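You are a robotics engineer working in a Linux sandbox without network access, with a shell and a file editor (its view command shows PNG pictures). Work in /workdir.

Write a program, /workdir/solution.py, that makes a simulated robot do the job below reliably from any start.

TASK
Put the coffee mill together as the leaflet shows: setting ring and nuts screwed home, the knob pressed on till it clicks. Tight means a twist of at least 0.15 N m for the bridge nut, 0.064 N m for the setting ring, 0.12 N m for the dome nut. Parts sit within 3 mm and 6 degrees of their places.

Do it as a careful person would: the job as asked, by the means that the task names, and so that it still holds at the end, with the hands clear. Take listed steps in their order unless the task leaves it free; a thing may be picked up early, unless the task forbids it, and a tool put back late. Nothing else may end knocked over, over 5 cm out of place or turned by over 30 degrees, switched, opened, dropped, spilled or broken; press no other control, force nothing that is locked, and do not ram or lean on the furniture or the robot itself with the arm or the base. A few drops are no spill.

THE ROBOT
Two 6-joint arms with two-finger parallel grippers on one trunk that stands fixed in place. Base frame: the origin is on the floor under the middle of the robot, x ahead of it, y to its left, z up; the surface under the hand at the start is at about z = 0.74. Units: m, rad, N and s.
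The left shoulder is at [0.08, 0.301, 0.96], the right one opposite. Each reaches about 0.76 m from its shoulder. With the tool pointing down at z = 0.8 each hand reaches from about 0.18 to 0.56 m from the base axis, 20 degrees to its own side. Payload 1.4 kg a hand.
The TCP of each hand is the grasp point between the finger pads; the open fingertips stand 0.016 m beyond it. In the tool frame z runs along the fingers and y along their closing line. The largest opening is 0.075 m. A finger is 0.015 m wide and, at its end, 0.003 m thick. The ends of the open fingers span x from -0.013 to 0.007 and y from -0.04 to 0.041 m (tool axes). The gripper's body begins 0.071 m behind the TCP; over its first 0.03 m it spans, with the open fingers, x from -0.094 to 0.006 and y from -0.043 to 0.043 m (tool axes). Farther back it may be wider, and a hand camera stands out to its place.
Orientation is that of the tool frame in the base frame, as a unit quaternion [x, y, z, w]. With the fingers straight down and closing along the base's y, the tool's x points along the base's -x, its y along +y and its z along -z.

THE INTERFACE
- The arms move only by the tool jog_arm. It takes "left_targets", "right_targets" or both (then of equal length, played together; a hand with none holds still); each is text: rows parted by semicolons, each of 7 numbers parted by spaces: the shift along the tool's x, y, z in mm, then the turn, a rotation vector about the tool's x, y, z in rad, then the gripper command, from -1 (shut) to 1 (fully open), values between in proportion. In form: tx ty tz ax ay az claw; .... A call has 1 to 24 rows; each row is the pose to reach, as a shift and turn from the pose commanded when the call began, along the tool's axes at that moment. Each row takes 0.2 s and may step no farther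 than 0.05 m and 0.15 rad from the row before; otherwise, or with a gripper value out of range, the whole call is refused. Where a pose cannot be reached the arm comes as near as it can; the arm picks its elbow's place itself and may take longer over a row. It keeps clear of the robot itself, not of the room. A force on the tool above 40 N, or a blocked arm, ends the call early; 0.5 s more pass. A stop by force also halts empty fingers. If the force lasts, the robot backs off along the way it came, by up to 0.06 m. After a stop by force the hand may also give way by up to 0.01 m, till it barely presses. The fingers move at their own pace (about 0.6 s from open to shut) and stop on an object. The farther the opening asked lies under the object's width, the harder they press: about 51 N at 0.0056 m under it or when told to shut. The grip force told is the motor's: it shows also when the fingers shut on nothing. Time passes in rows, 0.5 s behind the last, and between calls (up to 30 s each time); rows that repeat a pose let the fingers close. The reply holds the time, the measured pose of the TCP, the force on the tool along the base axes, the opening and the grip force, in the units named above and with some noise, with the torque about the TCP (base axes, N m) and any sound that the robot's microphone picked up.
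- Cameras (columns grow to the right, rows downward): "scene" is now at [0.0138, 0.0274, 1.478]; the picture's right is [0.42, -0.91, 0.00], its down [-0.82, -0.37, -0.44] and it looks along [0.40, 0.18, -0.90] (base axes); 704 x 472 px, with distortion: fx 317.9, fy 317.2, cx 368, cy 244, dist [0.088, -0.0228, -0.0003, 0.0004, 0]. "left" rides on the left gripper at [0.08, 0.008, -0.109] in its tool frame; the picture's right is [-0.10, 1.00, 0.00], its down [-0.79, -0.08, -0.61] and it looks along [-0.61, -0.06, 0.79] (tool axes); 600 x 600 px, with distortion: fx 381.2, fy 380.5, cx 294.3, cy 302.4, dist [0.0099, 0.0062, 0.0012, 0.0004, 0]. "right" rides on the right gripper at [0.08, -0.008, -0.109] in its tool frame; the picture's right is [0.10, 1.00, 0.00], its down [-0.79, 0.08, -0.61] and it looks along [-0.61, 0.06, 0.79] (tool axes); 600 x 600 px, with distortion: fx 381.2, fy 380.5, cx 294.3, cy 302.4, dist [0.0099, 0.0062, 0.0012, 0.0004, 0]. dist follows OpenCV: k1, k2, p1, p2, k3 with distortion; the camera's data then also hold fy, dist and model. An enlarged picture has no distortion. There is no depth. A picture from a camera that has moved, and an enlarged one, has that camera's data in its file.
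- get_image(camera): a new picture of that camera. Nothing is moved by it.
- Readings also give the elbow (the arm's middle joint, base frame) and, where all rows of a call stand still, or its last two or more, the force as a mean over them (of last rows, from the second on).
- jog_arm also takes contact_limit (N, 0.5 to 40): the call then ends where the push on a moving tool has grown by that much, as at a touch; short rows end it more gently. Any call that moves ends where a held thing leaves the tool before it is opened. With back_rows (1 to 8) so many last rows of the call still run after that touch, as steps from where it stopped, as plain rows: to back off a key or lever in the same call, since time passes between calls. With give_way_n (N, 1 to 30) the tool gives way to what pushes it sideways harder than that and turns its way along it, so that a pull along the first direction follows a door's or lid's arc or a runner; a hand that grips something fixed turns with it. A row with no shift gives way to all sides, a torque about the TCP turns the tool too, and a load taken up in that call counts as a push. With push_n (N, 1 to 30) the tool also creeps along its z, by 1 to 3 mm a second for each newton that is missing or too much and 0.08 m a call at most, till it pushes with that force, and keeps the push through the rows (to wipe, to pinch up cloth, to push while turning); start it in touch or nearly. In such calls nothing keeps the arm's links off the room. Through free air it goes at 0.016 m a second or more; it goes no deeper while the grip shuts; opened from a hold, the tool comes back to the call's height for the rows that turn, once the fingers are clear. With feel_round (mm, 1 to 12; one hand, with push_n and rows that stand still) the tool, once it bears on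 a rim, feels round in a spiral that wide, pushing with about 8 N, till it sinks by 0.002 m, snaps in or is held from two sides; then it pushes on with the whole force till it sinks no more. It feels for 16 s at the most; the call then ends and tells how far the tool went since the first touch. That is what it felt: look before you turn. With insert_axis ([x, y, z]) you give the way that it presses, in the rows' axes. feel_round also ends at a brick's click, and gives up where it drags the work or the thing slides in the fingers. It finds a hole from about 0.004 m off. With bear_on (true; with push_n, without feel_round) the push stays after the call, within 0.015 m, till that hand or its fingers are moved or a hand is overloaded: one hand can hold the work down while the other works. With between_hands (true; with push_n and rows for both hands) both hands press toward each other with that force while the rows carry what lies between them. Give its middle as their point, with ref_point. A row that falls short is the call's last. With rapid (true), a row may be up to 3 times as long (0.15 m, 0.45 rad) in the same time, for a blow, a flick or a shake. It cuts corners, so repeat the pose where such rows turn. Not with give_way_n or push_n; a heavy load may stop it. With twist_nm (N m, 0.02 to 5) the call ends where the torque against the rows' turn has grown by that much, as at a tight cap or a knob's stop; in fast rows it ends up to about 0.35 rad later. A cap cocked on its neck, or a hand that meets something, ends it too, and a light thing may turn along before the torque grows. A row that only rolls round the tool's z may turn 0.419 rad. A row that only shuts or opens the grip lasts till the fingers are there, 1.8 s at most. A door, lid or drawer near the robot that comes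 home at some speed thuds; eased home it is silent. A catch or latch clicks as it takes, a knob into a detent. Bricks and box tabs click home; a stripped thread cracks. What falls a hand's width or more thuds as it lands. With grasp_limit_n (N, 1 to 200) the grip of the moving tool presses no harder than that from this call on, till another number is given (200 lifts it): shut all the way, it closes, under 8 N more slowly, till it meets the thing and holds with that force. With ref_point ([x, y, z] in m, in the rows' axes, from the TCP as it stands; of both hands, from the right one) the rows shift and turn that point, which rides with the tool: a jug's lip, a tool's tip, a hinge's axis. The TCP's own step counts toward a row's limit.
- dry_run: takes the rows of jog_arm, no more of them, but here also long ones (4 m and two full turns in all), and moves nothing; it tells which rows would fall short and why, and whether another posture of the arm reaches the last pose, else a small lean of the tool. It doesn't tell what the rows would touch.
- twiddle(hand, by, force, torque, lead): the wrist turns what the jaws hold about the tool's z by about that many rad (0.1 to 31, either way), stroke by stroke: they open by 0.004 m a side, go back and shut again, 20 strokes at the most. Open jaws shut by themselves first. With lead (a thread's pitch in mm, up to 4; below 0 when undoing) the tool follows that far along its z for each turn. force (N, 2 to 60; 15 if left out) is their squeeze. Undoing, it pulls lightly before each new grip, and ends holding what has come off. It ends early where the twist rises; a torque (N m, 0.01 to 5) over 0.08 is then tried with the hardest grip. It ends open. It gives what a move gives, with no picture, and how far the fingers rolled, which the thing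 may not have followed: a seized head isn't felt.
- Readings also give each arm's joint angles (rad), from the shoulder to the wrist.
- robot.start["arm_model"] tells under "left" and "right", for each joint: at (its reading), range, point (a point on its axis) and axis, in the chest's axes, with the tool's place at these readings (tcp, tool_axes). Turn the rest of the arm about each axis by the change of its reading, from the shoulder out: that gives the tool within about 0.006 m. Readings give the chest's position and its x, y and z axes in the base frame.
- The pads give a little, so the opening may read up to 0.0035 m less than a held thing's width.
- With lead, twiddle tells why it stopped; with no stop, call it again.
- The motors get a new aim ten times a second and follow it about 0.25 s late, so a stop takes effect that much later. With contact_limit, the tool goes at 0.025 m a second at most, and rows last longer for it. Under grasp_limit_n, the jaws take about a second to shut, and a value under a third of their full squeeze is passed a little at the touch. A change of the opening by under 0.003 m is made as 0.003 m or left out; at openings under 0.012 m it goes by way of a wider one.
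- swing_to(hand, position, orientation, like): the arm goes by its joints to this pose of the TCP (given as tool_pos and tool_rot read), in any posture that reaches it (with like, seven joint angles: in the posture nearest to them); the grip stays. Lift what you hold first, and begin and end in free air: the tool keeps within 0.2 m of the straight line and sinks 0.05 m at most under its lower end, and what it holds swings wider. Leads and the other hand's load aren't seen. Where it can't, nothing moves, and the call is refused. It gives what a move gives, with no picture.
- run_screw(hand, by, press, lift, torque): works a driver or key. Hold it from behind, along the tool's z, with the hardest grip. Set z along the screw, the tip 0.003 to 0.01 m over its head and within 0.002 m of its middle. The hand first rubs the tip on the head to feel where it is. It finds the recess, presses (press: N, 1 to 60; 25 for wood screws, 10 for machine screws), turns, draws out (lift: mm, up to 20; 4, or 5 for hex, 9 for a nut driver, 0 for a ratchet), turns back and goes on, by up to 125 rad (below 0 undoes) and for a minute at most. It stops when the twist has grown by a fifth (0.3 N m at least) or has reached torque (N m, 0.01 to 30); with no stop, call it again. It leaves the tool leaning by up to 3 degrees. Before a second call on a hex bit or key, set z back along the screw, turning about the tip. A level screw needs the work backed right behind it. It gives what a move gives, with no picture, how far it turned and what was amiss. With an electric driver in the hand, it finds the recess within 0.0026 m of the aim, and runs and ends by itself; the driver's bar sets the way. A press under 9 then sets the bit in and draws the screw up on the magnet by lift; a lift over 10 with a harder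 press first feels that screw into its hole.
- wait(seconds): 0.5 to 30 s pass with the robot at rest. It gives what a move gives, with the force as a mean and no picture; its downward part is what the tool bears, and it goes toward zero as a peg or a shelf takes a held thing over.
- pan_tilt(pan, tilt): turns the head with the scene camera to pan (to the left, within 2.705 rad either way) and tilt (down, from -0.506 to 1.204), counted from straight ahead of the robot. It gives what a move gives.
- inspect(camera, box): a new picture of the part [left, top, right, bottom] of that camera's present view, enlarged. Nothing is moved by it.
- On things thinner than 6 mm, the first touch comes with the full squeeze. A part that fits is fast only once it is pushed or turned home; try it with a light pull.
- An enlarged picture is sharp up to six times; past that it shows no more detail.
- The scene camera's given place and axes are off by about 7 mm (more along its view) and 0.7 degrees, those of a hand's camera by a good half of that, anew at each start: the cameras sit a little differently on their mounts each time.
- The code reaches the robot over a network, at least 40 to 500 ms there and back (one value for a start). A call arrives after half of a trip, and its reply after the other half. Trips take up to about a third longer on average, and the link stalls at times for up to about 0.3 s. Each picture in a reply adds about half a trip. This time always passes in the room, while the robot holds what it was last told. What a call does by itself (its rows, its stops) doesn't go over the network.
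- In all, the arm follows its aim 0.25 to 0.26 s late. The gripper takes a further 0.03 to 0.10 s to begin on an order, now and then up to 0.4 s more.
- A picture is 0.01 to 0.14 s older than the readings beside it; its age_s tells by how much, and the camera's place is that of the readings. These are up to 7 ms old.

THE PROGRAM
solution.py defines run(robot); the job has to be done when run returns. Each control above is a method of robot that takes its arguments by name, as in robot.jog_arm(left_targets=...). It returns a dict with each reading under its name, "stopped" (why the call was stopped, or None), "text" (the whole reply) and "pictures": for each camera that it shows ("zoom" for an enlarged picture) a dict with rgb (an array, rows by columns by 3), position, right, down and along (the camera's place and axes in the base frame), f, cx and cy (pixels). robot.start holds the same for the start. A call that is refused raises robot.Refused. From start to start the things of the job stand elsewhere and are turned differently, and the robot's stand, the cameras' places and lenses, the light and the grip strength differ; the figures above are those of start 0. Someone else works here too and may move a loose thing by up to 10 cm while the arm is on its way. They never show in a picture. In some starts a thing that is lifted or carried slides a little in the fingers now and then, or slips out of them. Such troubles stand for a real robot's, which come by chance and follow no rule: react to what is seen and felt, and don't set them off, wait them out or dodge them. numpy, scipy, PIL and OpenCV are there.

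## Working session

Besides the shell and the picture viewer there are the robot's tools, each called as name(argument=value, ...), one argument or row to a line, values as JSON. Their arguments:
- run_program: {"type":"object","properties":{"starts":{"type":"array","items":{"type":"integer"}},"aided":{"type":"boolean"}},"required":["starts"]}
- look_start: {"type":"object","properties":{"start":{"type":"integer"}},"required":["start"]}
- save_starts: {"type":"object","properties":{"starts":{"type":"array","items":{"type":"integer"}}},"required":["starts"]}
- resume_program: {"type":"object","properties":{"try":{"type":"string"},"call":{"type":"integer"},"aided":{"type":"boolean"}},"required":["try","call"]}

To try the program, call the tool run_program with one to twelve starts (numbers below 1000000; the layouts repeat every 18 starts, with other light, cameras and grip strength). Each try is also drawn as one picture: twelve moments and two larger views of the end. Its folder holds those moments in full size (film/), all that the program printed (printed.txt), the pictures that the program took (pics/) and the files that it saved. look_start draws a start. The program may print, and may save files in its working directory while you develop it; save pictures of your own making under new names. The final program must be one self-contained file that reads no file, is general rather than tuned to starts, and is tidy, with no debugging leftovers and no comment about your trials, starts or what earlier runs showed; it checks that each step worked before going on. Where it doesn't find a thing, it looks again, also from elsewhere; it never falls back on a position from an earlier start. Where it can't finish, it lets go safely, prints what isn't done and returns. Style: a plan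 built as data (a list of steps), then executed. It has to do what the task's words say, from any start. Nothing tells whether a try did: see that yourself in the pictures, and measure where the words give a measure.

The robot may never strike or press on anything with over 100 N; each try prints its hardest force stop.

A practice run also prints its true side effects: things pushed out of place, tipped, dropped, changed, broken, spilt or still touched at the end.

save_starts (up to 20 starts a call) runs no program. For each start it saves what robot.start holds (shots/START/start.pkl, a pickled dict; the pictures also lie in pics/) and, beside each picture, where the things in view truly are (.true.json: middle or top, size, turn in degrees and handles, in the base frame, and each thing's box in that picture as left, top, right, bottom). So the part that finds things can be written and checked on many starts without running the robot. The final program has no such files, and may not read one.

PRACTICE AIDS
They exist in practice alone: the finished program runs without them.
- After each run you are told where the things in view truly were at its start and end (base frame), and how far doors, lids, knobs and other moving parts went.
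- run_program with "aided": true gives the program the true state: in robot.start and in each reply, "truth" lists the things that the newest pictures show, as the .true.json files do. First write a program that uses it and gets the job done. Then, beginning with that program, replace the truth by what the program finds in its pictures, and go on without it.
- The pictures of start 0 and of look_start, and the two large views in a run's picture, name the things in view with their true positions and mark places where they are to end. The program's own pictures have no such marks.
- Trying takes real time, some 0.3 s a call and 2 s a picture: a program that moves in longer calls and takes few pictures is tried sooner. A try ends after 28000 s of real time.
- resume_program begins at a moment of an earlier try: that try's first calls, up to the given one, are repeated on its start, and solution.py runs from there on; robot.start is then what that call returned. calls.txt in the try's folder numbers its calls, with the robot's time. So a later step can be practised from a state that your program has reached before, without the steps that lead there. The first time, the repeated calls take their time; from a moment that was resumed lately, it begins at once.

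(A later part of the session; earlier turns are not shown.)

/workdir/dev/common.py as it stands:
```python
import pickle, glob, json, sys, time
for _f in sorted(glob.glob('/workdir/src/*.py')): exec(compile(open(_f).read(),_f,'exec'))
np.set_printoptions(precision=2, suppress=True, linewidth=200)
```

```bash
cd /workdir; cat src/85_mill.py src/90_plan.py
```

```text
# ---------------------------------------------------------------- the steps of the job

@dataclasses.dataclass
class Step:
    """One thing to do with one part. Heights are in mm over the case's foot, x in mm along the bridge.

    The part goes down along its guide, past the mouths (where it first meets something narrow) to its seat, and is
    let go drop above that. A threaded part stops at first by thread short of its seat, and takes torque (N m).
    What is held by the other hand meanwhile keeps the spindle from turning along.
    The drawer's heights count from the case's middle out through the opening."""
    action: str
    name: str
    seat: float = 0.0
    mouths: tuple = ()
    guide: str = 'case'
    x: float = 0.0
    drop: float = 0.0
    thread: float = 0.0
    pitch: float = 0.0
    torque: float = 0.0
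    held: str = ''


SILL, HUB, SQUARE = 10 * MM, 9.5 * MM, 6.0 * MM


class Mill:
    """Puts parts onto the mill."""

    def __init__(self, hands):
        self.hands, self.rig, self.eyes, self.world = hands, hands.rig, hands.eyes, hands.world
        self.case = self.world['case']

    def place(self, step, height):
        """The pose on a step's axis at this height."""
        case = self.case.T
        if step.name == 'drawer':
            return case @ shift(0, -height * MM, SILL)
        if step.guide == 'case':
            return case @ shift(step.x * MM, 0, height * MM)
        guide = self.world[step.guide].T
        guide = guide @ shift(step.x * MM)
        return guide @ shift(z=(case[2, 3] + height * MM - guide[2, 3]) / guide[2, 2])

    def offset(self, step):
        """How far a part is from its seat: sideways and upward (mm), and its tilt (degrees)."""
        T = inv(self.place(step, step.seat)) @ self.world[step.name].T
        return norm(T[:2, 3]) / MM, T[2, 3] / MM, np.degrees(angle(T[:3, 2], UP))

    def on_axis(self, step, play):
        """A part is on its step's axis, wherever it was thought to be. Along it, it may have moved by about play (m)."""
        body = self.world[step.name]
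        body.unsettle((0.5 * MM, 0.5 * MM, play), (0.02, 0.02, 0), np.zeros(3))
        frame = body.frame().seen_from(self.world[step.guide].frame() @ shift(step.x * MM))
        self.world.belief.observe(frame.J[[0, 1, 3, 4]], np.r_[-frame.T[:2, 3], rotvec(swing(frame.T[:3, 2], UP))[:2]],
                                  [0.35 * MM] * 2 + [min(0.015, 0.5 * MM / body.shape.high[2])] * 2)
        if step.guide == 'spindle':
            self.on_axis(Step('', 'spindle'), 0.1 * MM)

    def find(self, step):
        """Look over the table."""
        finder = self.hands.finder
        for arm in self.world.arms.values():
            self.eyes.find_fingers(arm)
        finder.survey()
        if not all(self.world[name].known for name in BOARDS):
            raise Trouble('the boards are not seen')
        finder.seek(self.world[step.name])

    def stand(self, step):
        """See which way the case faces, and stand it where both hands can work on it."""
        if self.case.parent:
            self.hands.set_aside(self.case)
        self.hands.finder.face_case()
        for bother in (1.2, 3, 6):
            poses, costs = sites(self.world)
            if costs[0] < costs.min() + bother:
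                return
            station = Station(poses[1:], cost=3 * costs[1:])
            self.hands.put_down(self.hands.fetch(self.world[step.name], station), station)

    def bring(self, step, spins, way=None):
        """Fetch a part and hold it before its place, turned in one of these ways against the case.

        Returns the arm, and the part's goal as a function of height."""
        body, hands, end = self.world[step.name], self.hands, step.seat + step.thread + step.drop
        place = pose(self.case.T[:3, :3], self.place(step, end)[:3, 3])
        way = UP * (step.mouths[0] + 14 - end) * MM if way is None else way
        station = Station([place @ turn(z=spin) for spin in spins], way, fine=True)
        arm = hands.fetch(body, station)
        chosen = hands.hold_at(arm, station)[1]
        spin = inv(self.case.T) @ chosen
        if not any(self.case in (seen, seen.parent) for seen in hands.carry(arm, shift(*way) @ chosen)):
            self.rig.park(arm)
            raise Lost(self.case, 'is not where it was')

        def goal(height):
            place = self.place(step, height)
            return stood(body.T, place, True) if body.shape.turned else pose((self.case.T @ spin)[:3, :3], place[:3, 3])
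        return arm, goal

    def line_up(self, arm, goal, across):
        """Bring the held part to a goal that is worked out anew from each look. What counts is the miss across its way."""
        body = arm.load
        self.rig.glide(arm, goal() @ inv(body.local), pace=0.3)
        for _ in range(4):
            self.hands.watch(arm)
            if norm(across @ gap(body.T, goal())[:3]) < 0.6 * MM:
                break
            self.rig.settle(arm, goal(), body.local)

    def jostle(self, step):
        """What guides a part may have given way to it."""
        if step.guide == 'spindle':
            self.world['spindle'].unsettle((0.3 * MM, 0.3 * MM, 0.1 * MM), 0.005)
        if step.guide == 'crank':
            self.world['crank'].unsettle(0, (0, 0, 0.04), np.zeros(3))

    def enter(self, arm, goal, step, mouth, depth):
        """Pass a mouth. Where the part meets the rim instead, it is drawn back and tried a little to one side,
        mostly along the camera's line of sight."""
        body, out = arm.load, unit(gap(goal(0), goal(1))[:3])
        beside = unit(np.cross(out, arm.T[:3, :3] @ SIGHT))
        across = np.array([np.cross(beside, out), beside])
        for sideways in ((0, 0), (0, 0), (1, 0), (-1, 0), (0, 0.9), (0, -0.9), (2, 0), (-2, 0)):
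            aside = shift(*sideways @ across * MM)
            self.line_up(arm, lambda: aside @ goal(mouth + 2.5), across)
            for twist in (0.0, 0.2, -0.2) if step.action == 'key' and mouth == step.mouths[-1] else (0.0,):
                self.rig.glide(arm, aside @ goal(mouth - depth) @ turn(z=twist) @ inv(body.local), pace=0.1)
                if out @ gap(body.T, goal(mouth))[:3] > 0.35 * depth * MM:
                    return True
            body.unsettle(0.4 * MM, 0.03, arm.grip.place[:3, 3])
            self.jostle(step)
            self.eyes.glance(body)
        return False

    def feed(self, arm, goal, step):
        """Take a part past its mouths and a little beyond where it is let go.

        A round one that sticks after the first of them is left to find its seat by itself."""
        body, lowest = arm.load, step.seat + step.thread + step.drop - 2
        for mouth in step.mouths:
            if self.enter(arm, goal, step, mouth, min(6, mouth - lowest + 1)):
                continue
            if body.shape.turned and mouth != step.mouths[0]:
                return self.rig.relax(arm)
            self.rig.glide(arm, goal(step.mouths[0] + 14) @ inv(body.local), pace=0.2)
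            arm.grip.misses += 1
            raise Trouble(f'the {body.name} does not go on')
        self.rig.glide(arm, goal(lowest) @ inv(body.local), pace=0.15)

    def slide(self, step):
        """Slide the drawer in by its front, as far as the fingers can follow."""
        drawer, clear = self.world[step.name], shift(z=2.5 * MM)
        arm, goal = self.bring(step, [0.0], self.case.T[:3, :3] @ (0, -0.088, 0.025))
        self.feed(arm, lambda height: clear @ goal(height), step)
        self.hands.watch(arm)
        self.hands.let_go(arm, self.case)
        drawer.level_at(SILL, 0.4 * MM)

    def shut(self, step):
        """Push the drawer home by its knob with the shut fingers."""
        rig, drawer, arm = self.rig, self.world[step.name], self.world.arms['left']
        grips = grips_for(drawer, 'before the drawer')
        station = Station([self.place(step, step.seat - 10)], -0.045 * self.case.T[:3, 1])
        if (at := Holds(self.world, arm, station, grips, self.world.obstacles(arm, drawer, arms=False)).best()) is None:
            raise Trouble('the knob of the drawer is out of reach')

        def touching(out, back=0.0):
            """The tool's pose at which it touches the drawer that stands out by so much."""
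            return self.place(step, step.seat + out - 10) @ grips[at[1]].tool @ shift(z=-back)

        rig.park(self.world.other(arm))
        for farther in (4, 8, 14, None):
            rig.travel(arm, arm.nearest(touching(self.offset(step)[0] + 10, 0.045)), 0.0)
            drawer.unsettle((0.7 * MM, 2.5 * MM, 0), (0, 0, 0.02))
            if drawer not in self.eyes.look(arm):
                raise Lost(drawer, 'is not seen in the case')
            if self.offset(step)[0] < 1.6:
                return
            if farther:
                rig.glide(arm, touching(self.offset(step)[0] + 10), pace=0.4)
                rig.glide(arm, touching(-farther), pace=0.15)
                rig.glide(arm, touching(10), touching(10, 0.03), pace=0.4)
                drawer.put(shift(0, -step.seat * MM, SILL), spread(0.7 * MM, 2 * MM, 0.4 * MM, [0.005] * 3), self.case)
                self.case.unsettle((2 * MM, 2 * MM, 0), (0, 0, 0.02))
        raise Trouble('the drawer does not shut')

    def lower(self, step, spins=None):
        """Lower a part onto its seat, or onto the start of its thread."""
        body = self.world[step.name]
        if self.sits(step):
            return
        arm, goal = self.bring(step, spins or (ALL_ROUND if body.shape.turned else (0, np.pi)))
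        with contextlib.suppress(Lost):
            self.feed(arm, goal, step)
            self.hands.watch(arm)
        self.release(arm, step)

    def release(self, arm, step):
        """Let go of a part, unless it has just slipped out, and see whether it has come to its seat."""
        body, rest = self.world[step.name], step.seat + step.thread
        fall = np.clip(self.offset(step)[1] - step.thread, 0, 6 if arm.load else None) * MM
        parent = self.world['crank' if step.guide == 'crank' else 'case']
        self.jostle(step)
        arm.load = body
        self.hands.let_go(arm, parent, fall)
        self.examine(arm, step)
        if not step.thread and parent is self.case:
            body.level_at(rest * MM, 0.3 * MM)

    def examine(self, arm, step):
        """Make sure that a part sits where it should, looking from other sides while that is in doubt."""
        body = self.world[step.name]
        self.on_axis(step, 1.5 * MM)
        seen = body in self.eyes.look(arm, body)
        for play in (1, 3, 6):
            if seen and self.sits(step):
                break
            arm.shunned.append(arm.T)
            if view := self.hands.finder.view_of(arm, apply(body.T, body.shape.centre), 0.19):
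                self.eyes.take_in(view, [body])
                self.on_axis(step, play * MM)
                body.unsettle(0.3 * play * MM, 0.015 * play)
                seen |= body in self.eyes.look(arm, body)
        if not seen:
            raise Lost(body, 'is not seen on its seat')
        if not self.sits(step):
            raise Trouble(f'the {body.name} does not sit right')

    def sight_crank(self, arm):
        """See where the crank points, as it turns at the lightest touch. Tells whether that could be seen."""
        crank, eyes = self.world['crank'], self.eyes
        view = eyes.picture(arm.hand)
        eyes.take_in(view, [crank, self.world['knob']])
        crank.unsettle(0, (0, 0, 0.08), np.zeros(3))
        for askew in 0.25 * np.array(sorted(range(-5, 6), key=abs)):
            crank.respin(askew)
            seen = eyes.measure(view, crank, eyes.blinds(view), 0.5).good
            if seen and self.world.belief.doubt(crank.frame())[5, 5] < 0.03 ** 2:
                return True
            crank.respin(-askew)
        return False

    def sits(self, step):
        """Whether a part is known to be on its seat or on its thread."""
        body = self.world[step.name]
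        if not (body.known and isinstance(body.parent, Body)):
            return False
        aside, above, tilt = self.offset(step)
        play = np.clip((step.mouths[-1] - step.seat - step.thread) / 2, 2, 5) if step.thread else 2
        return aside < 2.6 and above < step.thread + play and tilt < 5 + step.thread

    def screw(self, step):
        """Set a part on its thread and screw it home."""
        body, arm = self.world[step.name], self.world.arms['left']
        self.lower(step)
        with Screwing(self, step) as screwing:
            screwing.run()
        self.case.unsettle((1.5 * MM, 1.5 * MM, 0), (0, 0, 0.02))
        if step.held == 'crank':
            self.world['crank'].unsettle(0, 0.05, np.zeros(3))
            self.world['crank'].level_at(step.seat * MM - HUB, 0.5 * MM)
            self.sight_crank(arm)
        self.on_axis(step, 1.5 * MM)
        self.eyes.look(arm)
        self.eyes.look(arm, body)
        for each in self.world.arms.values() if step.held else ():
            self.rig.park(each)
        if self.offset(step)[1] > 3:
            raise Trouble(f'the {body.name} is tight before it is home')
        body.level_at(step.seat * MM, 0.3 * MM)

    def toward_helper(self):
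        """A turn for the crank at which the right hand can hold it. Near a diagonal, a push on it cannot tip the case."""
        wanted = -1.25 - yaw_of(self.case.T)
        off = wrap(wanted - np.pi / 4, np.pi / 2)
        return wanted - off + np.clip(off, -0.26, 0.26)

    def key(self, step):
        """Turn the spindle's square to suit the crank, and lower the crank onto it."""
        spin, spindle, crank = self.toward_helper(), self.world['spindle'], self.world[step.name]
        if self.sits(step):
            return
        if crank.known and crank.parent:
            self.hands.set_aside(crank)
        with Turning(self, Step('', 'setting ring', guide='spindle'), spindle, SQUARE, lambda: step.seat + 3) as turning:
            turning.square(yaw_of(self.case.T) + spin)
        self.lower(step, [spin])

    def press(self, step):
        """Press a part on, harder and harder, until it clicks."""
        rig, body = self.rig, self.world[step.name]
        arm, goal = self.bring(step, ALL_ROUND)
        if not self.sight_crank(arm):
            raise Trouble('the pin of the crank is not seen')
        rig.heard = ''
        rig.grip(arm, 0.0, 200)
        with contextlib.suppress(Lost):
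            self.feed(arm, goal, step)
            for force in (8, 13, 18, 23, 28, 33):
                if not rig.clicked():
                    rig.press(arm, -force * UP)
            rig.relax(arm)
            self.hands.watch(arm)
        with contextlib.suppress(Trouble if rig.clicked() else ()):
            self.release(arm, step)
        if not rig.clicked():
            raise Trouble(f'the {body.name} has not clicked')

    def point(self, step):
        """Turn the crank by the dome nut until it lies along the bridge, as the leaflet shows it."""
        crank, nut = self.world['crank'], self.world['dome nut']
        for _ in range(4):
            if abs(wrap(yaw_of(crank.local))) < 0.022:
                return
            with Turning(self, step, nut, 2 * nut.shape.high[0], lambda: step.seat) as turning:
                turning.swivel(yaw_of(self.case.T))
            self.sight_crank(turning.arm)
        raise Trouble('the crank does not stay along the bridge')
# ---------------------------------------------------------------- the plan

PLAN = [
    Step('find', 'case'),
    Step('stand', 'case'),
    Step('slide', 'drawer', -39, (63.3, 54.6), drop=26),
    Step('shut', 'drawer', -39),
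    Step('lower', 'ring burr', 62, (72,)),
    Step('lower', 'spindle', 53, (58,)),
    Step('lower', 'funnel', 72, (157, 80), 'ring burr'),
    Step('lower', 'bridge', 108, (157, 128.4)),
    Step('lower', 'bush', 110, (156.5, 147, 136, 116), 'spindle'),
    Step('screw', 'bridge nut 1', 116.4, (128.4,), x=51, thread=6.5, pitch=1.0, torque=0.25),
    Step('screw', 'bridge nut 2', 116.4, (128.4,), x=-51, thread=6.5, pitch=1.0, torque=0.25),
    Step('lower', 'thrust washer', 125, (156.5, 147, 136), 'spindle', drop=1),
    Step('screw', 'setting ring', 127, (156.5, 147), 'spindle', thread=5.5, pitch=1.25, torque=0.115, held='setting ring'),
    Step('lower', 'lock washer', 136, (156.5, 147), 'spindle', drop=1),
    Step('key', 'crank', 138, (156.5, 147), 'spindle'),
    Step('screw', 'dome nut', 148, (156.5,), 'spindle', thread=5.5, pitch=1.0, torque=0.22, held='crank'),
    Step('press', 'knob', 147, (164.6,), 'crank', x=82),
    Step('point', 'dome nut', 152, guide='spindle'),
    Step('shut', 'drawer', -39),
]
ATTEMPTS = 8


def carry_out(mill, step):
    """Do a step, and whenever it goes wrong begin it anew from how things then lie, in another posture."""
    arms = mill.world.arms.values()
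    for arm in arms:
        arm.shunned.clear()
    for attempt in range(ATTEMPTS):
        try:
            if step.action != 'find':
                mill.hands.finder.seek(mill.case)
            return getattr(mill, step.action)(step)
        except Trouble as trouble:
            if attempt == ATTEMPTS - 1:
                raise
            if isinstance(trouble, Lost):
                trouble.body.known = False
            for arm in arms:
                arm.shunned.append(arm.T)


def withdraw(hands):
    """Put down whatever is still held, and take both hands clear."""
    for arm in sorted(hands.world.arms.values(), key=lambda arm: not arm.load):
        with contextlib.suppress(Trouble):
            if arm.load:
                hands.set_aside(arm.load)
        with contextlib.suppress(Trouble):
            hands.rig.park(arm)


def run(robot):
    rig = Rig(robot, World(robot.start))
    mill = Mill(Hands(rig, Eyes(rig)))
    left = list(PLAN)
    try:
        while left:
            carry_out(mill, left[0])
            left.pop(0)
        print('The mill is put together.')
    except Trouble as trouble:
        print(f'Stopped, as {trouble}. Not done:', ', '.join(dict.fromkeys(step.name for step in left)))
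    withdraw(mill.hands)
```

```bash
cd /workdir; cat src/87_screw.py; cat src/40_shapes.py
```

```text
# ---------------------------------------------------------------- turning things on their axis

class Turning:
    """The left hand stands upright over a step's axis, its fingertips at a height, and turns what it pinches there."""

    def __init__(self, mill, step, body, width, tips):
        self.mill, self.rig, self.eyes, self.world, self.step = mill, mill.rig, mill.eyes, mill.world, step
        self.arm, self.helper = self.world.arms['left'], self.world.arms['right']
        self.body, self.width, self.opening, self.tips = body, width, width + 0.010, tips
        self.engaged = []
        T = self.tool(0)
        self.rolls = np.arange(-24, 25) * 0.1 - inverse(self.arm.hand, T)[5]
        self.tools = np.array([T @ turn(z=roll) for roll in self.rolls])
        self.reached = np.array([leeway(self.arm.solve(tool)) > 0.08 for tool in self.tools])
        things = self.world.obstacles(self.arm, mill.case, arms=False)
        self.reached = self.clear_of(things[things[:, 2] > T[2, 3] - TIP + 0.003])
        self.first, self.last = self.widest(self.reached)

    def tool(self, roll):
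        """The tool's pose at this roll, which counts clockwise."""
        place = self.mill.place(self.step, self.tips()) @ shift(z=TIP)
        return pose(swing(UP, place[:3, 2]) @ DOWN[:3, :3], place[:3, 3]) @ turn(z=roll)

    def clear_of(self, obstacles):
        """Which rolls are reached with the hand clear of these obstacles."""
        def clear(tool):
            fingers, rest = self.world.clearance(self.arm.hand, tool, self.opening, obstacles, floor=False)
            return fingers > 0.0025 and rest > 0.012
        return np.array([reached and clear(tool) for tool, reached in zip(self.tools, self.reached)])

    def widest(self, free):
        """The ends of the longest stroke within the free rolls."""
        runs = [list(rolls) for good, rolls in itertools.groupby(range(len(free)), free.__getitem__) if good]
        best = max(runs, key=len, default=[0])
        return self.rolls[best[0]], self.rolls[best[-1]]

    def rolled(self):
        middle = (self.first + self.last) / 2
        return middle + yaw_of(inv(self.tool(middle)) @ self.arm.T)

    def roll(self, to, pitch=0.0, pace=1.7):
        """Turn about the axis. Where the robot will not go, the strokes are cut short from then on."""
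        now = self.rolled()
        rolls = np.linspace(now, to, int(abs(to - now)) + 2)[1:]
        whole = self.rig.glide(self.arm, *(self.tool(roll) @ shift(z=pitch * abs(roll - now) / (2 * np.pi)) for roll in rolls),
                               pace=pace, rapid=pace > 1)
        if self.rig.fell_short():
            within = min if to > now else max
            self.first, self.last = [within(end, self.rolled() - 0.15 * np.sign(to - now)) for end in (self.first, self.last)]
        return whole

    def come_down(self, roll):
        if abs(self.last - self.first) < 0.5:
            raise Trouble(f'the {self.body.name} is out of reach')
        self.rig.travel(self.arm, self.arm.nearest(shift(z=0.035) @ self.tool(roll)), self.opening)
        if self.world[self.step.name] not in self.eyes.look(self.arm):
            raise Lost(self.world[self.step.name], 'is not on the mill')
        self.engaged.append((self.arm, self.opening))
        self.rig.glide(self.arm, self.tool(roll), pace=0.3)

    def look(self):
        body = self.world[self.step.name]
        self.mill.on_axis(self.step, 0.8 * MM)
        self.mill.case.unsettle((0.5 * MM, 0.5 * MM, 0), (0, 0, 0.008))
        self.eyes.take_in(self.eyes.picture(self.arm.hand, apply(body.T, body.shape.corners), 300))

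    def regrip(self, roll, squeeze):
        rig, arm = self.rig, self.arm
        if not arm.asked:
            rig.grip(arm, self.opening, relaxed=True)
            self.roll(roll)
        self.look()
        roll = np.clip(roll, *sorted((self.first, self.last)))
        rig.settle(arm, self.tool(roll), tolerances=(1.5 * MM, 1.5 * MM, 1.3 * MM, 0.03, 0.03, 0.06))
        rig.grip(arm, 0.0, squeeze)
        if abs(arm.opening - self.width) > 0.0045:
            raise Lost(self.body, 'is not between the fingers')

    def end_at(self, roll):
        self.roll(roll, pace=0.6)
        self.rig.settle(self.arm, self.tool(roll), tolerances=(2.5 * MM, 2.5 * MM, 2.5 * MM, 0.05, 0.05, 0.012))

    def __enter__(self):
        return self

    def __exit__(self, *_):
        for arm, opening in reversed(self.engaged):
            self.rig.grip(arm, opening, relaxed=True)
            self.rig.glide(arm, shift(z=0.042) @ arm.T, pace=0.4)

    def square(self, yaw):
        """Turn the spindle until its square is in line with yaw. Fingers that shut on its corners try again askew."""
        middle = (self.first + self.last) / 2
        roll = middle + wrap(yaw_of(self.tool(middle)) - yaw, np.pi / 2)
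        self.rig.park(self.helper)
        self.come_down(roll)
        for askew in (0.0, 0.7, 0.35):
            self.regrip(roll + askew * np.sign(middle - roll), 200)
            if self.arm.opening < self.width - 0.0006:
                return self.end_at(roll)
        raise Trouble('the flats of the spindle are not found')

    def swivel(self, yaw):
        """Turn the spindle until the crank points along yaw."""
        crank, middle, most = self.world['crank'], (self.first + self.last) / 2, self.last - self.first - 0.4

        def miss():
            return np.clip(wrap(yaw_of(crank.T) - yaw), -most, most)

        self.rig.park(self.helper)
        self.come_down(middle - miss() / 2)
        self.regrip(middle - miss() / 2, 25)
        for _ in range(3):
            self.mill.sight_crank(self.arm)
            if abs(miss()) < 0.012:
                break
            before = self.rolled()
            self.end_at(np.clip(before + miss(), self.first, self.last))
            crank.respin(before - self.rolled())


# Where the other hand holds a part against the turning, how wide it is there and how far the fingers reach past it
# (mm), and their pitches (degrees).
STEADY = {'setting ring': ((0, 0, 1.5), 35.0, 4.5, (-89, -86, -83, -80)),
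          'crank': ((82, 0, 21), 11.0, 10, (-89, -83, -77, -68, -55, 50, 58, 66))}


class Screwing(Turning):
    """Runs a threaded part down in strokes, with a grip that slips at the seat, and then tightens it.

    The setting ring is held still instead, and the spindle is turned backward into it."""

    def __init__(self, mill, step):
        body = mill.world[step.name]
        self.backward = step.held == step.name
        self.sense = -1 if self.backward else 1

        def tips():
            above = np.clip(mill.offset(step)[1], 0, step.thread + 1)
            return step.seat + (max(above + 11.5, 14) if self.backward else max(above + 1, 3.4))

        super().__init__(mill, step, body, SQUARE if self.backward else 2 * body.shape.high[0], tips)
        self.squeeze = 200 if self.backward else 0.3 / self.width

    def widest(self, free):
        return super().widest(free)[::self.sense]

    def side_hold(self):
        """The other hand's grip, and its pose against the point it holds, that leave the longest stroke free."""
        helper, body = self.helper, self.world[self.step.held]
        point, width, depth, pitches = STEADY[body.kind]
        place = pose(None, apply(body.T, np.array(point) * MM) - UP * (self.step.thread - 1) * MM * self.backward)
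        grips = [Grip(body, pose(), width, depth, pitch, 0) for pitch in np.radians(pitches)]
        for grip in grips:
            grip.cost, grip.back = 0.0, 0.003
        holds = Holds(self.world, helper, Station(spun(place, 36), UP * 0.04), grips, self.world.obstacles(helper, arms=False))
        if body.kind == 'crank':
            holds.costs[np.abs(holds.tools[..., :3, 1] @ body.T[:3, 1]) < 0.62] = np.inf
        strokes, fingers = {}, fingers_shape(width * MM).cloud()
        while (at := holds.best()) not in strokes:
            if at is None:
                raise Trouble(f'the {body.name} cannot be held from the side')
            hand = np.vstack([apply(holds.tools[at], fingers), helper.skin(helper.solve(holds.tools[at]), width * MM)])
            strokes[at] = self.widest(self.clear_of(hand))
            holds.costs[at] += 6 / (np.ptp(strokes[at]) + 0.3) - 1.3 if np.ptp(strokes[at]) > 0.55 else np.inf
        self.first, self.last = strokes[at]
        return grips[at[1]], inv(place) @ holds.tools[at]

    def steady(self):
        """Hold a part from the side with the other hand."""
        helper, body = self.helper, self.world[self.step.held]
        point = STEADY[body.kind][0]
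        grip, spin = self.side_hold()

        def tool(above):
            return pose(None, apply(body.T, np.array(point) * MM) + UP * above) @ spin

        self.rig.park(self.arm)
        self.rig.travel(helper, helper.solve(tool(0.04)), grip.opening)
        self.engaged.append((helper, grip.opening))
        if body.kind == 'crank':
            body.unsettle(0, 0.04, np.zeros(3))
            self.mill.sight_crank(helper)
        for above in (0.036, 0.018, 0.0):
            self.rig.glide(helper, tool(above), pace=0.4)
            self.eyes.look(helper)
            self.rig.settle(helper, tool(above), tolerances=(2 * MM, 2 * MM, 1.5 * MM, 0.04, 0.04, 0.04))
        self.rig.grip(helper, 0.0, 14)
        if helper.opening < grip.width - 0.008:
            raise Lost(body, 'is not between the fingers')
        if body.kind == 'crank':
            self.rig.grip(helper, helper.opening + 0.007, relaxed=True)
            body.unsettle(0, (0, 0, 0.03), np.zeros(3))

    def twist(self):
        """The torque that the tool puts on the part (N m), less the wrist's own friction."""
        return self.sense * self.rig.reply[self.arm.hand + '_ft_torque'][2] - STICKING[5] * STIFFNESS[5]

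    def tighten(self):
        """Turn on in small steps with the hardest grip, bearing down. Tells whether the torque was reached."""
        rig, arm, twists = self.rig, self.arm, [0.0]
        self.regrip(self.first, 200)
        T, down = forward(arm.hand, arm.q), jacobian(arm.hand, arm.q)[2] * (0 if self.step.held else -4) / STIFFNESS
        for roll in np.arange(0.02, min(abs(self.last - self.first), 0.9), 0.035 if self.step.torque > 0.2 else 0.025):
            rig.command(arm, [inverse(arm.hand, T @ turn(z=self.sense * roll)) + down] * 2)
            twists.append(self.twist())
            if np.mean(twists[-2:]) > self.step.torque:
                return True
            if roll > 0.25 and max(twists) < 0.06:
                break
        return False

    def run(self):
        rig, arm, helper, step = self.rig, self.arm, self.helper, self.step
        if step.held:
            self.steady()
        else:
            rig.park(helper)
        self.come_down(self.first)
        holding, turns, needed = forward(helper.hand, helper.q), 0.0, step.thread / step.pitch
        while turns < 2 * needed + 2 and (stroke := abs(self.last - self.first) / (2 * np.pi)) > 0.07:
            if self.backward:
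                sunk = shift(z=-min(turns * step.pitch, step.thread - 1) * MM) @ holding
                rig.press(helper, -1.5 * UP, inverse(helper.hand, sunk), rows=1)
            self.regrip(self.first, self.squeeze)
            whole = self.roll(self.last, 0.0 if self.backward else step.pitch * MM) or rig.fell_short()
            turns, above = turns + stroke, self.mill.offset(step)[1]
            if whole and self.twist() + self.sense * arm.lead[5] * STIFFNESS[5] < 0.21:
                self.body.sink(np.clip(above, 0, step.pitch * stroke) * MM)
                if above > 0.6 and turns < needed + 1:
                    continue
            if self.tighten():
                return
            if self.backward:
                rig.grip(helper, 0.0, min(rig.reply[helper.hand + '_grasp_force'] + 6, 26))
        raise Trouble(f'the {step.name} does not get tight')
# ---------------------------------------------------------------- what the things look like (mm)

def case_shape():
    plate, hole, seat = rounded(123.7, 123.7, 6.0, 7), circle(17.5), circle(22.4)
    top = [level(hole, 57.8), level(plate, 57.8), level(plate, 71.8), level(seat, 71.9), level(seat, 61.9),
           level(hole, 61.9), level(hole, 57.8)]
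    pillars = [('brass', lathe([(5.7, 71.8), (5.7, 108.1), (0, 108.1)], 20, (x, 0))) for x in (-51, 51)]
    studs = [('steel', lathe([(2.7, 108.1), (2.7, 127.3), (1.9, 128.4), (0, 128.4)], 16, (x, 0))) for x in (-51, 51)]
    wood = [slab(rounded(126.6, 126.6, 1.0), 2.6, 9.8), block(-54.6, -45.4, -54.6, 54.6, 9.8, 57.8),
            block(45.4, 54.6, -54.6, 54.6, 9.8, 57.8), block(-45.4, 45.4, 45.4, 54.5, 9.8, 57.8), np.array(top)]
    bar = ('black', block(-45, 45, -8.8, 8.8, 53, 57.7))
    return Shape([('walnut', piece) for piece in wood] + pillars + studs + [bar], [level(circle(4.7), 57.8)])


def drawer_shape():
    outer, inner = rounded(87.6, 94.5) - (0, 47.2), rounded(78.0, 89.7) - (0, 49.6)
    box = capped(level(outer, 0.2), level(outer, 37.5), level(inner, 37.5), level(inner, 5.0))
    knob = lathe([(4.0, 0), (4.0, 10.4), (8.9, 10.4), (8.9, 19.9), (0, 19.9)], 20) @ rot((np.pi / 2, 0, 0)).T
    return Shape([('walnut', block(-49.6, 49.6, -101.7, -94.5, 0.3, 43.5)), ('brass', knob + (0, -101.7, 24.0)),
                  ('oak', box)])


def bridge_shape():
    a = np.linspace(-np.pi / 2, np.pi / 2, 9)
    b = np.linspace(0.75, np.pi - 0.75, 8)
    half = np.vstack([np.c_[np.cos(a), np.sin(a)] * 10.8 + (51, 0), np.c_[np.cos(b), np.sin(b)] * 15.85])
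    holes = [circle(7.6), circle(3.8, 16, (-51, 0)), circle(3.8, 16, (51, 0))]
    return Shape([('black', slab(np.vstack([half, -half]), 0.5, 7.7))], [level(hole, 7.7) for hole in holes])


def crank_shape():
    return Shape([('black', lathe([(0, 0.2), (11.8, 0.2), (11.8, 9.5), (0, 9.5)])),
                  ('black', block(10, 76, -5.7, 5.7, 5.2, 8.4)),
                  ('black', lathe([(0, 5.2), (8.9, 5.2), (8.9, 9.0), (0, 9.0)], 24, (82, 0))),
                  ('steel', lathe([(2.7, 9.0), (2.7, 26.6), (0, 26.6)], 16, (82, 0)))],
                 [level(rounded(6.1, 6.1), 9.5)])


def board_shape(*fixtures):
    return Shape([('pine', piece) for piece in (slab(rounded(279.3, 299.7), 0.2, 9.6), *fixtures)])


def peg(x, y, *profile):
    return lathe([*profile, (0, profile[-1][1])], 16, (x, y))


def turned(paint, profile):
    return Shape([(paint, profile)], turned=True)


SHAPES = {
    'case': case_shape(),
    'drawer': drawer_shape(),
    'ring burr': turned('steel', lathe([(15.0, 0), (21.8, 0), (21.8, 17.4), (21.3, 17.9), (18.7, 17.9), (15.0, 0)], 36)),
    'spindle': turned('steel', lathe([(0, 0), (4.0, 0), (4.0, 5.0), (13.5, 5.0), (13.5, 10.0), (6.7, 27.0), (3.9, 27.0),
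                                      (3.9, 82.2), (3.1, 83.0), (3.1, 94.1), (2.4, 94.1), (2.4, 103.2), (0, 103.2)], 20)),
    'funnel': turned('brass', lathe([(22.6, 0.3), (26.0, 0.3), (26.0, 8.5), (41.8, 35.8), (39.7, 35.8), (22.6, 8.7),
                                     (22.6, 0.3)], 44)),
    'bridge': bridge_shape(),
    'bush': turned('copper', lathe([(4.4, 0.2), (6.9, 0.2), (6.9, 6.2), (10.9, 6.2), (10.9, 14.0), (10.3, 14.8),
                                    (4.4, 14.8), (4.4, 0.2)])),
    'bridge nut': turned('brass', tube(3.5, 9.6, 10.9, 0.6)),
    'thrust washer': turned('red', tube(4.6, 14.0, 1.9)),
    'setting ring': turned('brass', tube(4.3, 17.75, 8.9, 0.7)),
    'lock washer': turned('steel', tube(4.6, 11.9, 1.8)),
    'crank': crank_shape(),
    'dome nut': turned('steel', lathe([(0, 9), (2.9, 9), (2.9, 0), (8.9, 0), (8.9, 8), (8.05, 13), (4.0, 15.8), (0, 15.8)])),
    'knob': turned('walnut', lathe([(0, 0.2), (8.4, 0.2), (9.0, 6.6), (13.5, 21.0), (13.8, 23.6), (11.5, 31.2),
                                    (5.8, 33.9), (0, 34.8)])),
    'left board': board_shape(lathe([(9, 9.6), (9, 20), (4.5, 20), (4.5, 9.6)], 16, (92, 8)),
                              block(28, 36, -84, -48, 9.6, 19), block(88, 96, -84, -48, 9.6, 19)),
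    'right board': board_shape(peg(-13.5, 92.5, (8, 9.6), (8, 19), (3.8, 19), (3.8, 23)),
                               peg(-92, 4.5, (8, 9.6), (8, 19), (3.8, 19), (3.8, 23)), peg(-92, 90, (3.5, 9.6), (3.5, 23)),
                               block(-18, -10, -10, 18, 9.6, 19), block(47, 55, -10, 18, 9.6, 24)),
    'leaflet': Shape([('paper', capped(*(np.array([(x, -96.5, 0), (x, 96.5, 0), (x, 50, 265)], float)
                                         for x in (-210, 210))))]),
}
NAMES = [name for kind in SHAPES for name in ((kind + ' 1', kind + ' 2') if kind == 'bridge nut' else (kind,))]
# What the heavier things weigh in the hand (kg), and where (mm).
MASSES = {'case': (0.45, (0, 0, 40)), 'drawer': (0.08, (0, -60, 15)), 'ring burr': (0.08, (0, 0, 8)), 'spindle': (0.08, (0, 0, 27)),
          'funnel': (0.08, (0, 0, 20)), 'bridge': (0.1, (0, 0, 4)), 'setting ring': (0.06, (0, 0, 4)),
          'crank': (0.05, (27, 0, 7))}
```

```bash
cd /workdir; cat dev/hooks.py | head -230; cat dev/replay.py; cat dev/short.py; ls runs 2>/dev/null | tail -3; ls
```

```text
# ======================= DEV ONLY
import pickle, time, os, json
np.set_printoptions(precision=2, suppress=True, linewidth=220)
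TRUE_NAMES={'mill case':'case','grounds drawer':'drawer','burr spindle':'spindle','mill funnel':'funnel','bearing bridge':'bridge','spindle bush':'bush','mill crank':'crank','crank knob':'knob','crank parts board':'right board','burr parts board':'left board','mill leaflet':'leaflet'}
class Dev:
    n=0; t=0; truth={}; out=None; calls=[]; world=None; cpu0=time.process_time(); draw=True
def log(*a):
    if Dev.out is None: Dev.out=open('log.txt','w')
    print(f'{Dev.n:4d} {Dev.t:6.1f}',*a,file=Dev.out,flush=True)
def say(*a): log(*a); print(Dev.n,*a)
def mm(g): return np.r_[g[:3]*1e3,np.degrees(g[3:])]
def note_truth(r):
    seen={}
    for t in r.get('truth') or []: seen.setdefault(TRUE_NAMES.get(t['name'],t['name']),[]).append(dict(t,n=Dev.n))
    Dev.truth.update(seen)
class Spy:
    def __init__(s,robot): s.r=robot; s.start=robot.start; s.Refused=robot.Refused; note_truth(robot.start)
    def __getattr__(s,name):
        def f(**k):
            Dev.n+=1
            if Dev.t>CFG.get('tmax',2400): raise RuntimeError('time cap')
            try: r=getattr(s.r,name)(**k)
            except s.Refused as e: log('REFUSED',name,e); Dev.calls.append(dict(n=Dev.n,name=name,args=k,refused=str(e))); raise
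            Dev.t=r.get('t',Dev.t); note_truth(r)
            w=Dev.world
            Dev.calls.append(dict(n=Dev.n,name=name,args=k,reply={a:b for a,b in r.items() if a not in('pictures','text')},before={h:(a.q.copy(),a.aim.copy()) for h,a in w.arms.items()} if w else None))
            odd={a:b for a,b in r.items() if b is not None and a not in('text','pictures','truth','t','chest position','chest axes','head pan, tilt','stops so far') and not a.startswith(('left_','right_')) and 'joints allow' not in a}
            if odd and name not in('inspect','get_image'): log('  ',name,odd)
            return r
        return f
def true_gap(body):
    ts=Dev.truth.get(body.kind)
    if not ts: return ''
    T=body.T; c=apply(T,body.shape.centre); t=min(ts,key=lambda t:norm(t['centre']-c))
    if t['n']!=Dev.n: return ''
    d=(c-t['centre'])*1e3
    return f"err {d[0]:.1f} {d[1]:.1f} {d[2]:.1f} tilt {np.degrees(angle(T[:3,2],UP)):.1f}/{t['tilt']}"+('' if body.shape.turned else f" yaw {np.degrees(wrap(yaw_of(T)-np.radians(t['yaw']))):.1f}")
def overlay(view,traces,name):
    im=(255*(view.rgb/255)**.65).astype(np.uint8)
    for fit,ok in traces:
        if fit is None: continue
        tr=fit.trace
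        if not len(tr.points): continue
        px=view.pixels(apply(fit.T,tr.points)); hits=getattr(fit,'hits',np.zeros(len(px)))
        if len(hits)!=len(px): hits=np.zeros(len(px))
        for x,h in zip(px,hits): cv2.circle(im,tuple(np.rint(x*16).astype(int)),12,((0,255,0) if h>.4 else (0,160,255)) if ok else (255,0,255),-1,cv2.LINE_AA,4)
    os.makedirs('ov',exist_ok=True); cv2.imwrite(f'ov/{name}.jpg',im[...,::-1],[cv2.IMWRITE_JPEG_QUALITY,88])
_match=match
def match(view,shape,T,doubt,others,*a,**k):
    fit=_match(view,shape,T,doubt,others,*a,**k); Dev.fit=fit; Dev.args=(T,doubt); return fit
_measure=Eyes.measure
def measure(self,view,body,blinds,*a,**k):
    Dev.fit=None; r=_measure(self,view,body,blinds,*a,**k); f=Dev.fit
    if f is not None:
        view.__dict__.setdefault('traces',[]).append((f,r.good))
        view.__dict__.setdefault('cases',[]).append(dict(name=body.name,kind=body.kind,T=Dev.args[0],doubt=Dev.args[1],fit=f.T,q=f.quality,ok=r.good))
        log(f"      {'+' if r.good else '-'} {body.name:14s} n{len(f.trace.points):3d} q{f.quality:.2f} s{getattr(f,'surprise',0):4.1f} mv",mm(gap(Dev.args[0],f.T)).round(1),true_gap(body))
    return r
Eyes.measure=measure
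def snapshot(view):
    w=Dev.world; os.makedirs('snap',exist_ok=True)
    pickle.dump(dict(n=Dev.n,camera=view.camera,T=view.T,cases=view.__dict__.get('cases',[]),bodies={b.name:b.T for b in w.known()},arms={h:(a.T,a.opening,a.q) for h,a in w.arms.items()},truth={k:v for k,v in Dev.truth.items() if v[0]['n']==Dev.n}),open(f'snap/{Dev.n:04d}.pkl','wb'))
_take=Eyes.take_in
def take_in(self,view,*a,**k):
    log('   look',view.camera,f'f{view.f:.0f}'); r=_take(self,view,*a,**k)
    if Dev.draw: overlay(view,view.__dict__.get('traces',[]),f'{Dev.n:04d}')
    snapshot(view); return r
Eyes.take_in=take_in
_ff=Eyes.find_fingers
def find_fingers(self,arm):
    _ff(self,arm); f=Dev.fit; log('fingers',arm.hand,f'q{f.quality:.2f}',mm(gap(arm.mount,self.belief.values[arm.hand+' camera']))); overlay(f.trace.view,[(f,True)],f'{Dev.n:04d}')
Eyes.find_fingers=find_fingers
_settle=Rig.settle
def settle(self,arm,goal,point=pose(),*a,**k):
    n=Dev.n; g=mm(gap(arm.T@point,goal)); r=_settle(self,arm,goal,point,*a,**k); log('   settle',r,Dev.n-n,g.round(1),'->',mm(gap(arm.T@point,goal)).round(1)); return r
Rig.settle=settle
def put_from_truth(world,things):
    nuts=0
    for t in things:
        name=TRUE_NAMES.get(t['name'],t['name'])
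        if name=='bridge nut': nuts+=1; name+=f' {nuts}'
        if name not in world.bodies: continue
        b=world[name]; R=rot([0,0,np.radians(t['yaw'])]); c=np.array(t['centre'])
        T=pose(R,[c[0],c[1],t['foot_top_z'][0]]) if name in BOARDS else pose(R,c-R@b.shape.centre)
        if t['tilt'] not in (0,180): continue
        b.put(T,spread(.002,.002,.0003,.001,.001,.02))
def finish():
    pickle.dump(Dev.calls,open('calls.pkl','wb')); say('cpu',round(time.process_time()-Dev.cpu0),'t',Dev.t)
def guarded(f):
    def run(robot):
        import traceback
        try: f(Spy(robot))
        except Exception: log(traceback.format_exc()); print(traceback.format_exc()[-200:])
        finish()
    return run
def checkpoint(w,eyes,extra=None):
    os.makedirs('ck',exist_ok=True); nm=lambda p: None if p is None else getattr(p,'hand',None) or p.name
    pickle.dump(dict(n=Dev.n,values=w.belief.values,slots=w.belief.slots,P=w.belief.P,bodies={b.name:(b.known,nm(b.parent)) for b in w.bodies.values()},
        arms={h:dict({k:getattr(a,k) for k in('q','aim','lead','opening','asked','mount')},load=nm(a.load),grip=a.grip and a.grip.__dict__) for h,a in w.arms.items()},
        whole={c:{k:x for k,x in v.__dict__.items() if k not in('rgb','tone','traces','cases')} for c,v in eyes.whole.items()},extra=extra),open(f'ck/{Dev.n}.pkl','wb')); log('CHECKPOINT',Dev.n,extra)
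def restore(robot,path):
    d=pickle.load(open(path,'rb')); real=robot.start; robot.start=pickle.load(open('/workdir/shots/0/start.pkl','rb')); Dev.n=d['n']
    w=Dev.world=World(robot.start); rig=Rig(robot,w); eyes=Eyes(rig); robot.start=rig.reply=real
    w.belief.values,w.belief.slots,w.belief.P=d['values'],d['slots'],d['P']; get=lambda n: None if n is None else w.arms.get(n) or w[n]
    for n,(k,p) in d['bodies'].items(): w[n].known,w[n].parent=k,get(p)
    for h,a in d['arms'].items():
        w.arms[h].__dict__.update(a); w.arms[h].load=get(a['load'])
        if a['grip']: g=w.arms[h].grip=Grip.__new__(Grip); g.__dict__.update(a['grip'])
    for c,v in d['whole'].items(): eyes.whole[c].__dict__.update(v)
    return w,rig,eyes,d['extra']
_route=route
def route(world,body,goal,*a,**k):
    t=time.process_time(); r=_route(world,body,goal,*a,**k); arm,grip,tool,stop=r
    log('ROUTE',body.name,arm.hand,f'lean {np.degrees(angle(tool[:3,2],-UP)):.0f}','direct' if stop is goal else stop.poses[0][:3,3].round(2),inverse(arm.hand,tool),f'{time.process_time()-t:.1f}s'); return r
_take_body=Hands.take
def take(self,arm,body,grip,*a,**k):
    _take_body(self,arm,body,grip,*a,**k); log('took',body.name,arm.opening,self.rig.reply[arm.hand+'_grasp_force'],mm(gap(inv(grip.tool),body.local)).round(1))
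Hands.take=take
def tr(kind): return [(t['centre'],t['yaw'],t['tilt']) for t in Dev.truth.get(kind,[]) if t['n']>Dev.n-4]
def wrap_log(cls,name,f):
    old=getattr(cls,name)
    def new(self,*a,**k):
        r=old(self,*a,**k); f(self,r,*a,**k); return r
    setattr(cls,name,new)
def stat(rig,arm):
    r=rig.reply; return 'Mz',r[arm.hand+'_ft_torque'][2],'F',np.array(r[arm.hand+'_force']),'lead',(arm.lead*1e3).round(0),'open',arm.opening,r[arm.hand+'_grasp_force']
wrap_log(Screwing,'twist',lambda s,r: log('TWIST',round(r,2),*stat(s.rig,s.arm)))
wrap_log(Screwing,'roll',lambda s,r,to,pitch=0,pace=0: pitch and log('ROLL',r,round(s.last-s.first,1),*stat(s.rig,s.arm)))
wrap_log(Screwing,'regrip',lambda s,r,*a: log('OVER',np.array(s.mill.offset(s.step)),[t for k in(s.body.kind,'spindle','case') for t in [[(round(x['centre'][2]*1e3),x['yaw']) for x in Dev.truth.get(k,[])]]]))
wrap_log(Mill,'line_up',lambda s,r,arm,goal,*a: log('LINED',arm.load.name,mm(gap(arm.load.T,goal())).round(1),'z',round((inv(s.case.T)@arm.load.T)[2,3]*1e3,1)))
wrap_log(Mill,'enter',lambda s,r,arm,goal,step,mouth,*a,**k: log('PASSED' if r else 'BLOCKED',mouth,mm(gap(arm.load.T,goal(mouth))).round(1),*stat(s.rig,arm)))
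wrap_log(Hands,'let_go',lambda s,r,arm,*a: log('LETGO'))
for _n in('slide','shut','lower','screw','press','point'): wrap_log(Mill,_n,lambda s,r,step,*a: log('DONE',step.action,step.name,np.array(s.offset(step)),tr(s.world[step.name].kind)))
_fs=Eyes.follow_slide
def follow_slide(self,view,body,pinch):
    P=self.belief.P.copy(); _fs(self,view,body,pinch)
    if np.abs(P-self.belief.P).max()>0: log('SLIDE?',body.name)
Eyes.follow_slide=follow_slide
wrap_log(Rig,'press',lambda s,r,arm,force,*a,**k: norm(force)>2 and log('PRESS',force,r,arm.T[:3,3]*1e3,*stat(s,arm)))
wrap_log(Turning,'end_at',lambda s,r,roll: log('ENDAT',round(roll,2),round(s.rolled(),2),s.arm.opening,tr('spindle'),tr('crank'),np.degrees(yaw_of(s.arm.T))))
_steady=Screwing.steady
def steady(self):
    t=time.process_time(); _steady(self); log('STEADY',self.first,self.last,self.helper.q,'lean',np.degrees(angle(self.helper.T[:3,2],-UP)),self.helper.opening,time.process_time()-t)
Screwing.steady=steady
_anchor=Rig.anchor
def anchor(self,arm):
    q,l,t=arm.q,arm.lead,Dev.t; _anchor(self,arm); False and log('ANCHOR',arm.hand,(l*1e3).round(0),((arm.q-q)*1e3).round(0),round(Dev.t-t,1))
Rig.anchor=anchor
def _tinit(self,*a): Exception.__init__(self,*a); log('TROUBLE',*a); Dev.troubles=getattr(Dev,'troubles',0)+1
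Trouble.__init__=_tinit
_best=Search.best
def best(self,body,px):
    t=time.process_time(); r=_best(self,body,px); log(f'      ? {body.name} m{r.merit:.2f} q{r.fit.quality if r.fit else 0:.2f}',r.rest and r.rest.middle.round(3),f'{time.process_time()-t:.1f}s')
    if r.fit: self.view.__dict__.setdefault('traces',[]).append((r.fit,r.merit>.45))
    return r
Search.best=best
wrap_log(Search,'adopt',lambda s,r,body,find: (log('FOUND',body.name,round(find.merit,2),apply(body.T,body.shape.centre).round(3),last_gap(body)),s.view.camera!='scene' and overlay(s.view,s.view.traces,f'{Dev.n:04d}')))
def last_gap(body):
    ts=Dev.truth.get(body.kind)
    if not ts: return ''
    T=body.T; c=apply(T,body.shape.centre); t=min(ts,key=lambda t:norm(t['centre']-c)); d=(c-t['centre'])*1e3
    return f"err {d[0]:.0f} {d[1]:.0f} {d[2]:.0f} tilt {np.degrees(angle(T[:3,2],UP)):.0f}/{t['tilt']}"+('' if body.shape.turned else f" yaw {np.degrees(wrap(yaw_of(T)-np.radians(t['yaw']))):.0f}")
wrap_log(Finder,'search',lambda s,r,view: (overlay(view,view.__dict__.get('traces',[]),f'{Dev.n:04d}'),log('MISSING',[b.name for b in s.missing()])))
wrap_log(Finder,'confirm',lambda s,r,arm,body: log('CONFIRM',body.name,r,last_gap(body)))
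wrap_log(Finder,'face_case',lambda s,r: log('FACED',last_gap(s.world['case'])))
wrap_log(Finder,'view_of',lambda s,r,arm,point,*a: log('VIEW',arm.hand,point.round(2),r is not None,arm.q))
wrap_log(Hands,'lift',lambda s,r,arm,way: log('LIFTED',arm.load.name,mm(gap(inv(arm.grip.tool),arm.load.local)).round(1),*stat(s.rig,arm)))
wrap_log(Hands,'put_down',lambda s,r,arm,*a: log('PUT'))
_pref=preference
def preference(*a):
    r=_pref(*a); log('VOTE',round(r,2)); return r
_sites=sites
def sites(w):
    t=time.process_time(); P,c=_sites(w); k=c.argmin(); log('SITES',P[0][:2,3],round(np.degrees(yaw_of(P[0]))),c[0].round(1),'best',P[k][:2,3],round(np.degrees(yaw_of(P[k]))),c[k].round(1),len(c),f'{time.process_time()-t:.1f}s'); return P,c
def rel_err(w,body):
    tb,tc=Dev.truth.get(body.kind),Dev.truth.get('case')
    if not tb or tb[0]['n']!=Dev.n: return np.full(3,np.nan)
    c=apply(body.T,body.shape.centre); t=min(tb,key=lambda t:norm(t['centre']-c)); k=w['case']
    return (c-t['centre']-(apply(k.T,(0,0,.064))-tc[0]['centre']))*1e3
_glance=Eyes.glance
def glance(self,body,dry=False):
    b=self.belief; keep=dict(b.values),b.P.copy(); rel=lambda: apply(inv(self.world['case'].T)@body.T,body.shape.centre)*1e3
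    r0=rel(); r=_glance(self,body); d=self.world['case'].T[:3,:3]@(rel()-r0); e=rel_err(self.world,body)
    log('GLANCE',dry,body.name,round(r[body].quality,2) if body in r else None,'before',(e-d).round(1),'after',e.round(1),'sight',body.parent.T[:3,:3]@SIGHT)
    if dry: b.values.update(keep[0]); b.P=keep[1]
    return r
Eyes.glance=glance
def _dry(s,r,arm,goal,*a):
    if getattr(Dev,'lastgrip',None) is not arm.grip: Dev.lastgrip=arm.grip; s.eyes.glance(arm.load,True)
if os.path.exists('/workdir/dev/DRY'): wrap_log(Mill,'line_up',_dry)
wrap_log(Mill,'sight_crank',lambda s,r,arm: log('CRANK',r,last_gap(s.world['crank'])))
wrap_log(Eyes,'measure_all',lambda s,r,view,bodies,b: (r[0]<=.44 or hasattr(view,'low')) and view.f<450 and view.camera!='scene' and (setattr(view,'low',1),log('RELOC',round(r[0],2),bodies[0].name)))
# helpers to replay a snapshot: w,eyes,view=scene(run,n)
import sys; ARGS=sys.argv[1:]; __name__='x'
exec(open('/workdir/dev/dims.py').read())
np.set_printoptions(precision=3,suppress=True,linewidth=200)
class R: start=pickle.load(open('/workdir/shots/0/start.pkl','rb'))
def scene(run,n):
    run='/workdir/runs/'+run; s=pickle.load(open(f'{run}/snap/{n:04d}.pkl','rb')); w=World(R.start); eyes=Eyes(Rig(R,w))
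    w.belief.P*=0
    for k,T in s['bodies'].items(): w[k].put(T,spread([5e-4]*3,[.004]*3))
    v=load_view(run,n,s['camera']); v.T=s['T']; eyes.camera=lambda view: w.belief.fixed(s['T'])
    for h,(T,o,q) in s['arms'].items():
        a=w.arms[h]; a.q,a.opening=q,o; a.frame=lambda q=None,T=T: w.belief.fixed(T)
    return w,eyes,v,s
exec(open('/workdir/dev/common.py').read())
import glob,re
np.set_printoptions(precision=3,suppress=True,linewidth=200)
for d in sorted(glob.glob('/workdir/runs/'+sys.argv[1]+'*/calls.pkl')):
    calls=pickle.load(open(d,'rb')); last=-99
    for c in calls:
        for k,v in c.get('reply',{}).items():
            if 'out of reach' in k:
                if c['n']-last>6:
                    h=k.split()[0]; r=c['reply']; q=joint_angles(h,r[h+'_joint angles']); T=forward(h,q)
                    row=int(re.search(r'row (\d+)',v).group(1)); rows=np.array([[float(x) for x in t.split()] for t in c['args'][h+'_targets'].split(';')])
                    aim=c['before'][h][1]; A=[aim@pose(rot(x[3:6]),x[:3]*MM) for x in rows]
                    print(d.split('/')[-2],c['n'],h,v[:75],f'of {len(rows)}\n    from',c['before'][h][0],'at',q,T[:3,3],'open',r[h+'_width'],'plate',round(off_plate(T,r[h+'_width']),3),'\n    aim',inverse(h,A[row-1]),round(off_plate(A[row-1],r[h+'_width']),3),'end',inverse(h,A[-1]))
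                last=c['n']
036_start153
036_start156
036_start157
cks
data
dev
log.txt
pics
runs
shots
solution.py
src
start0
```

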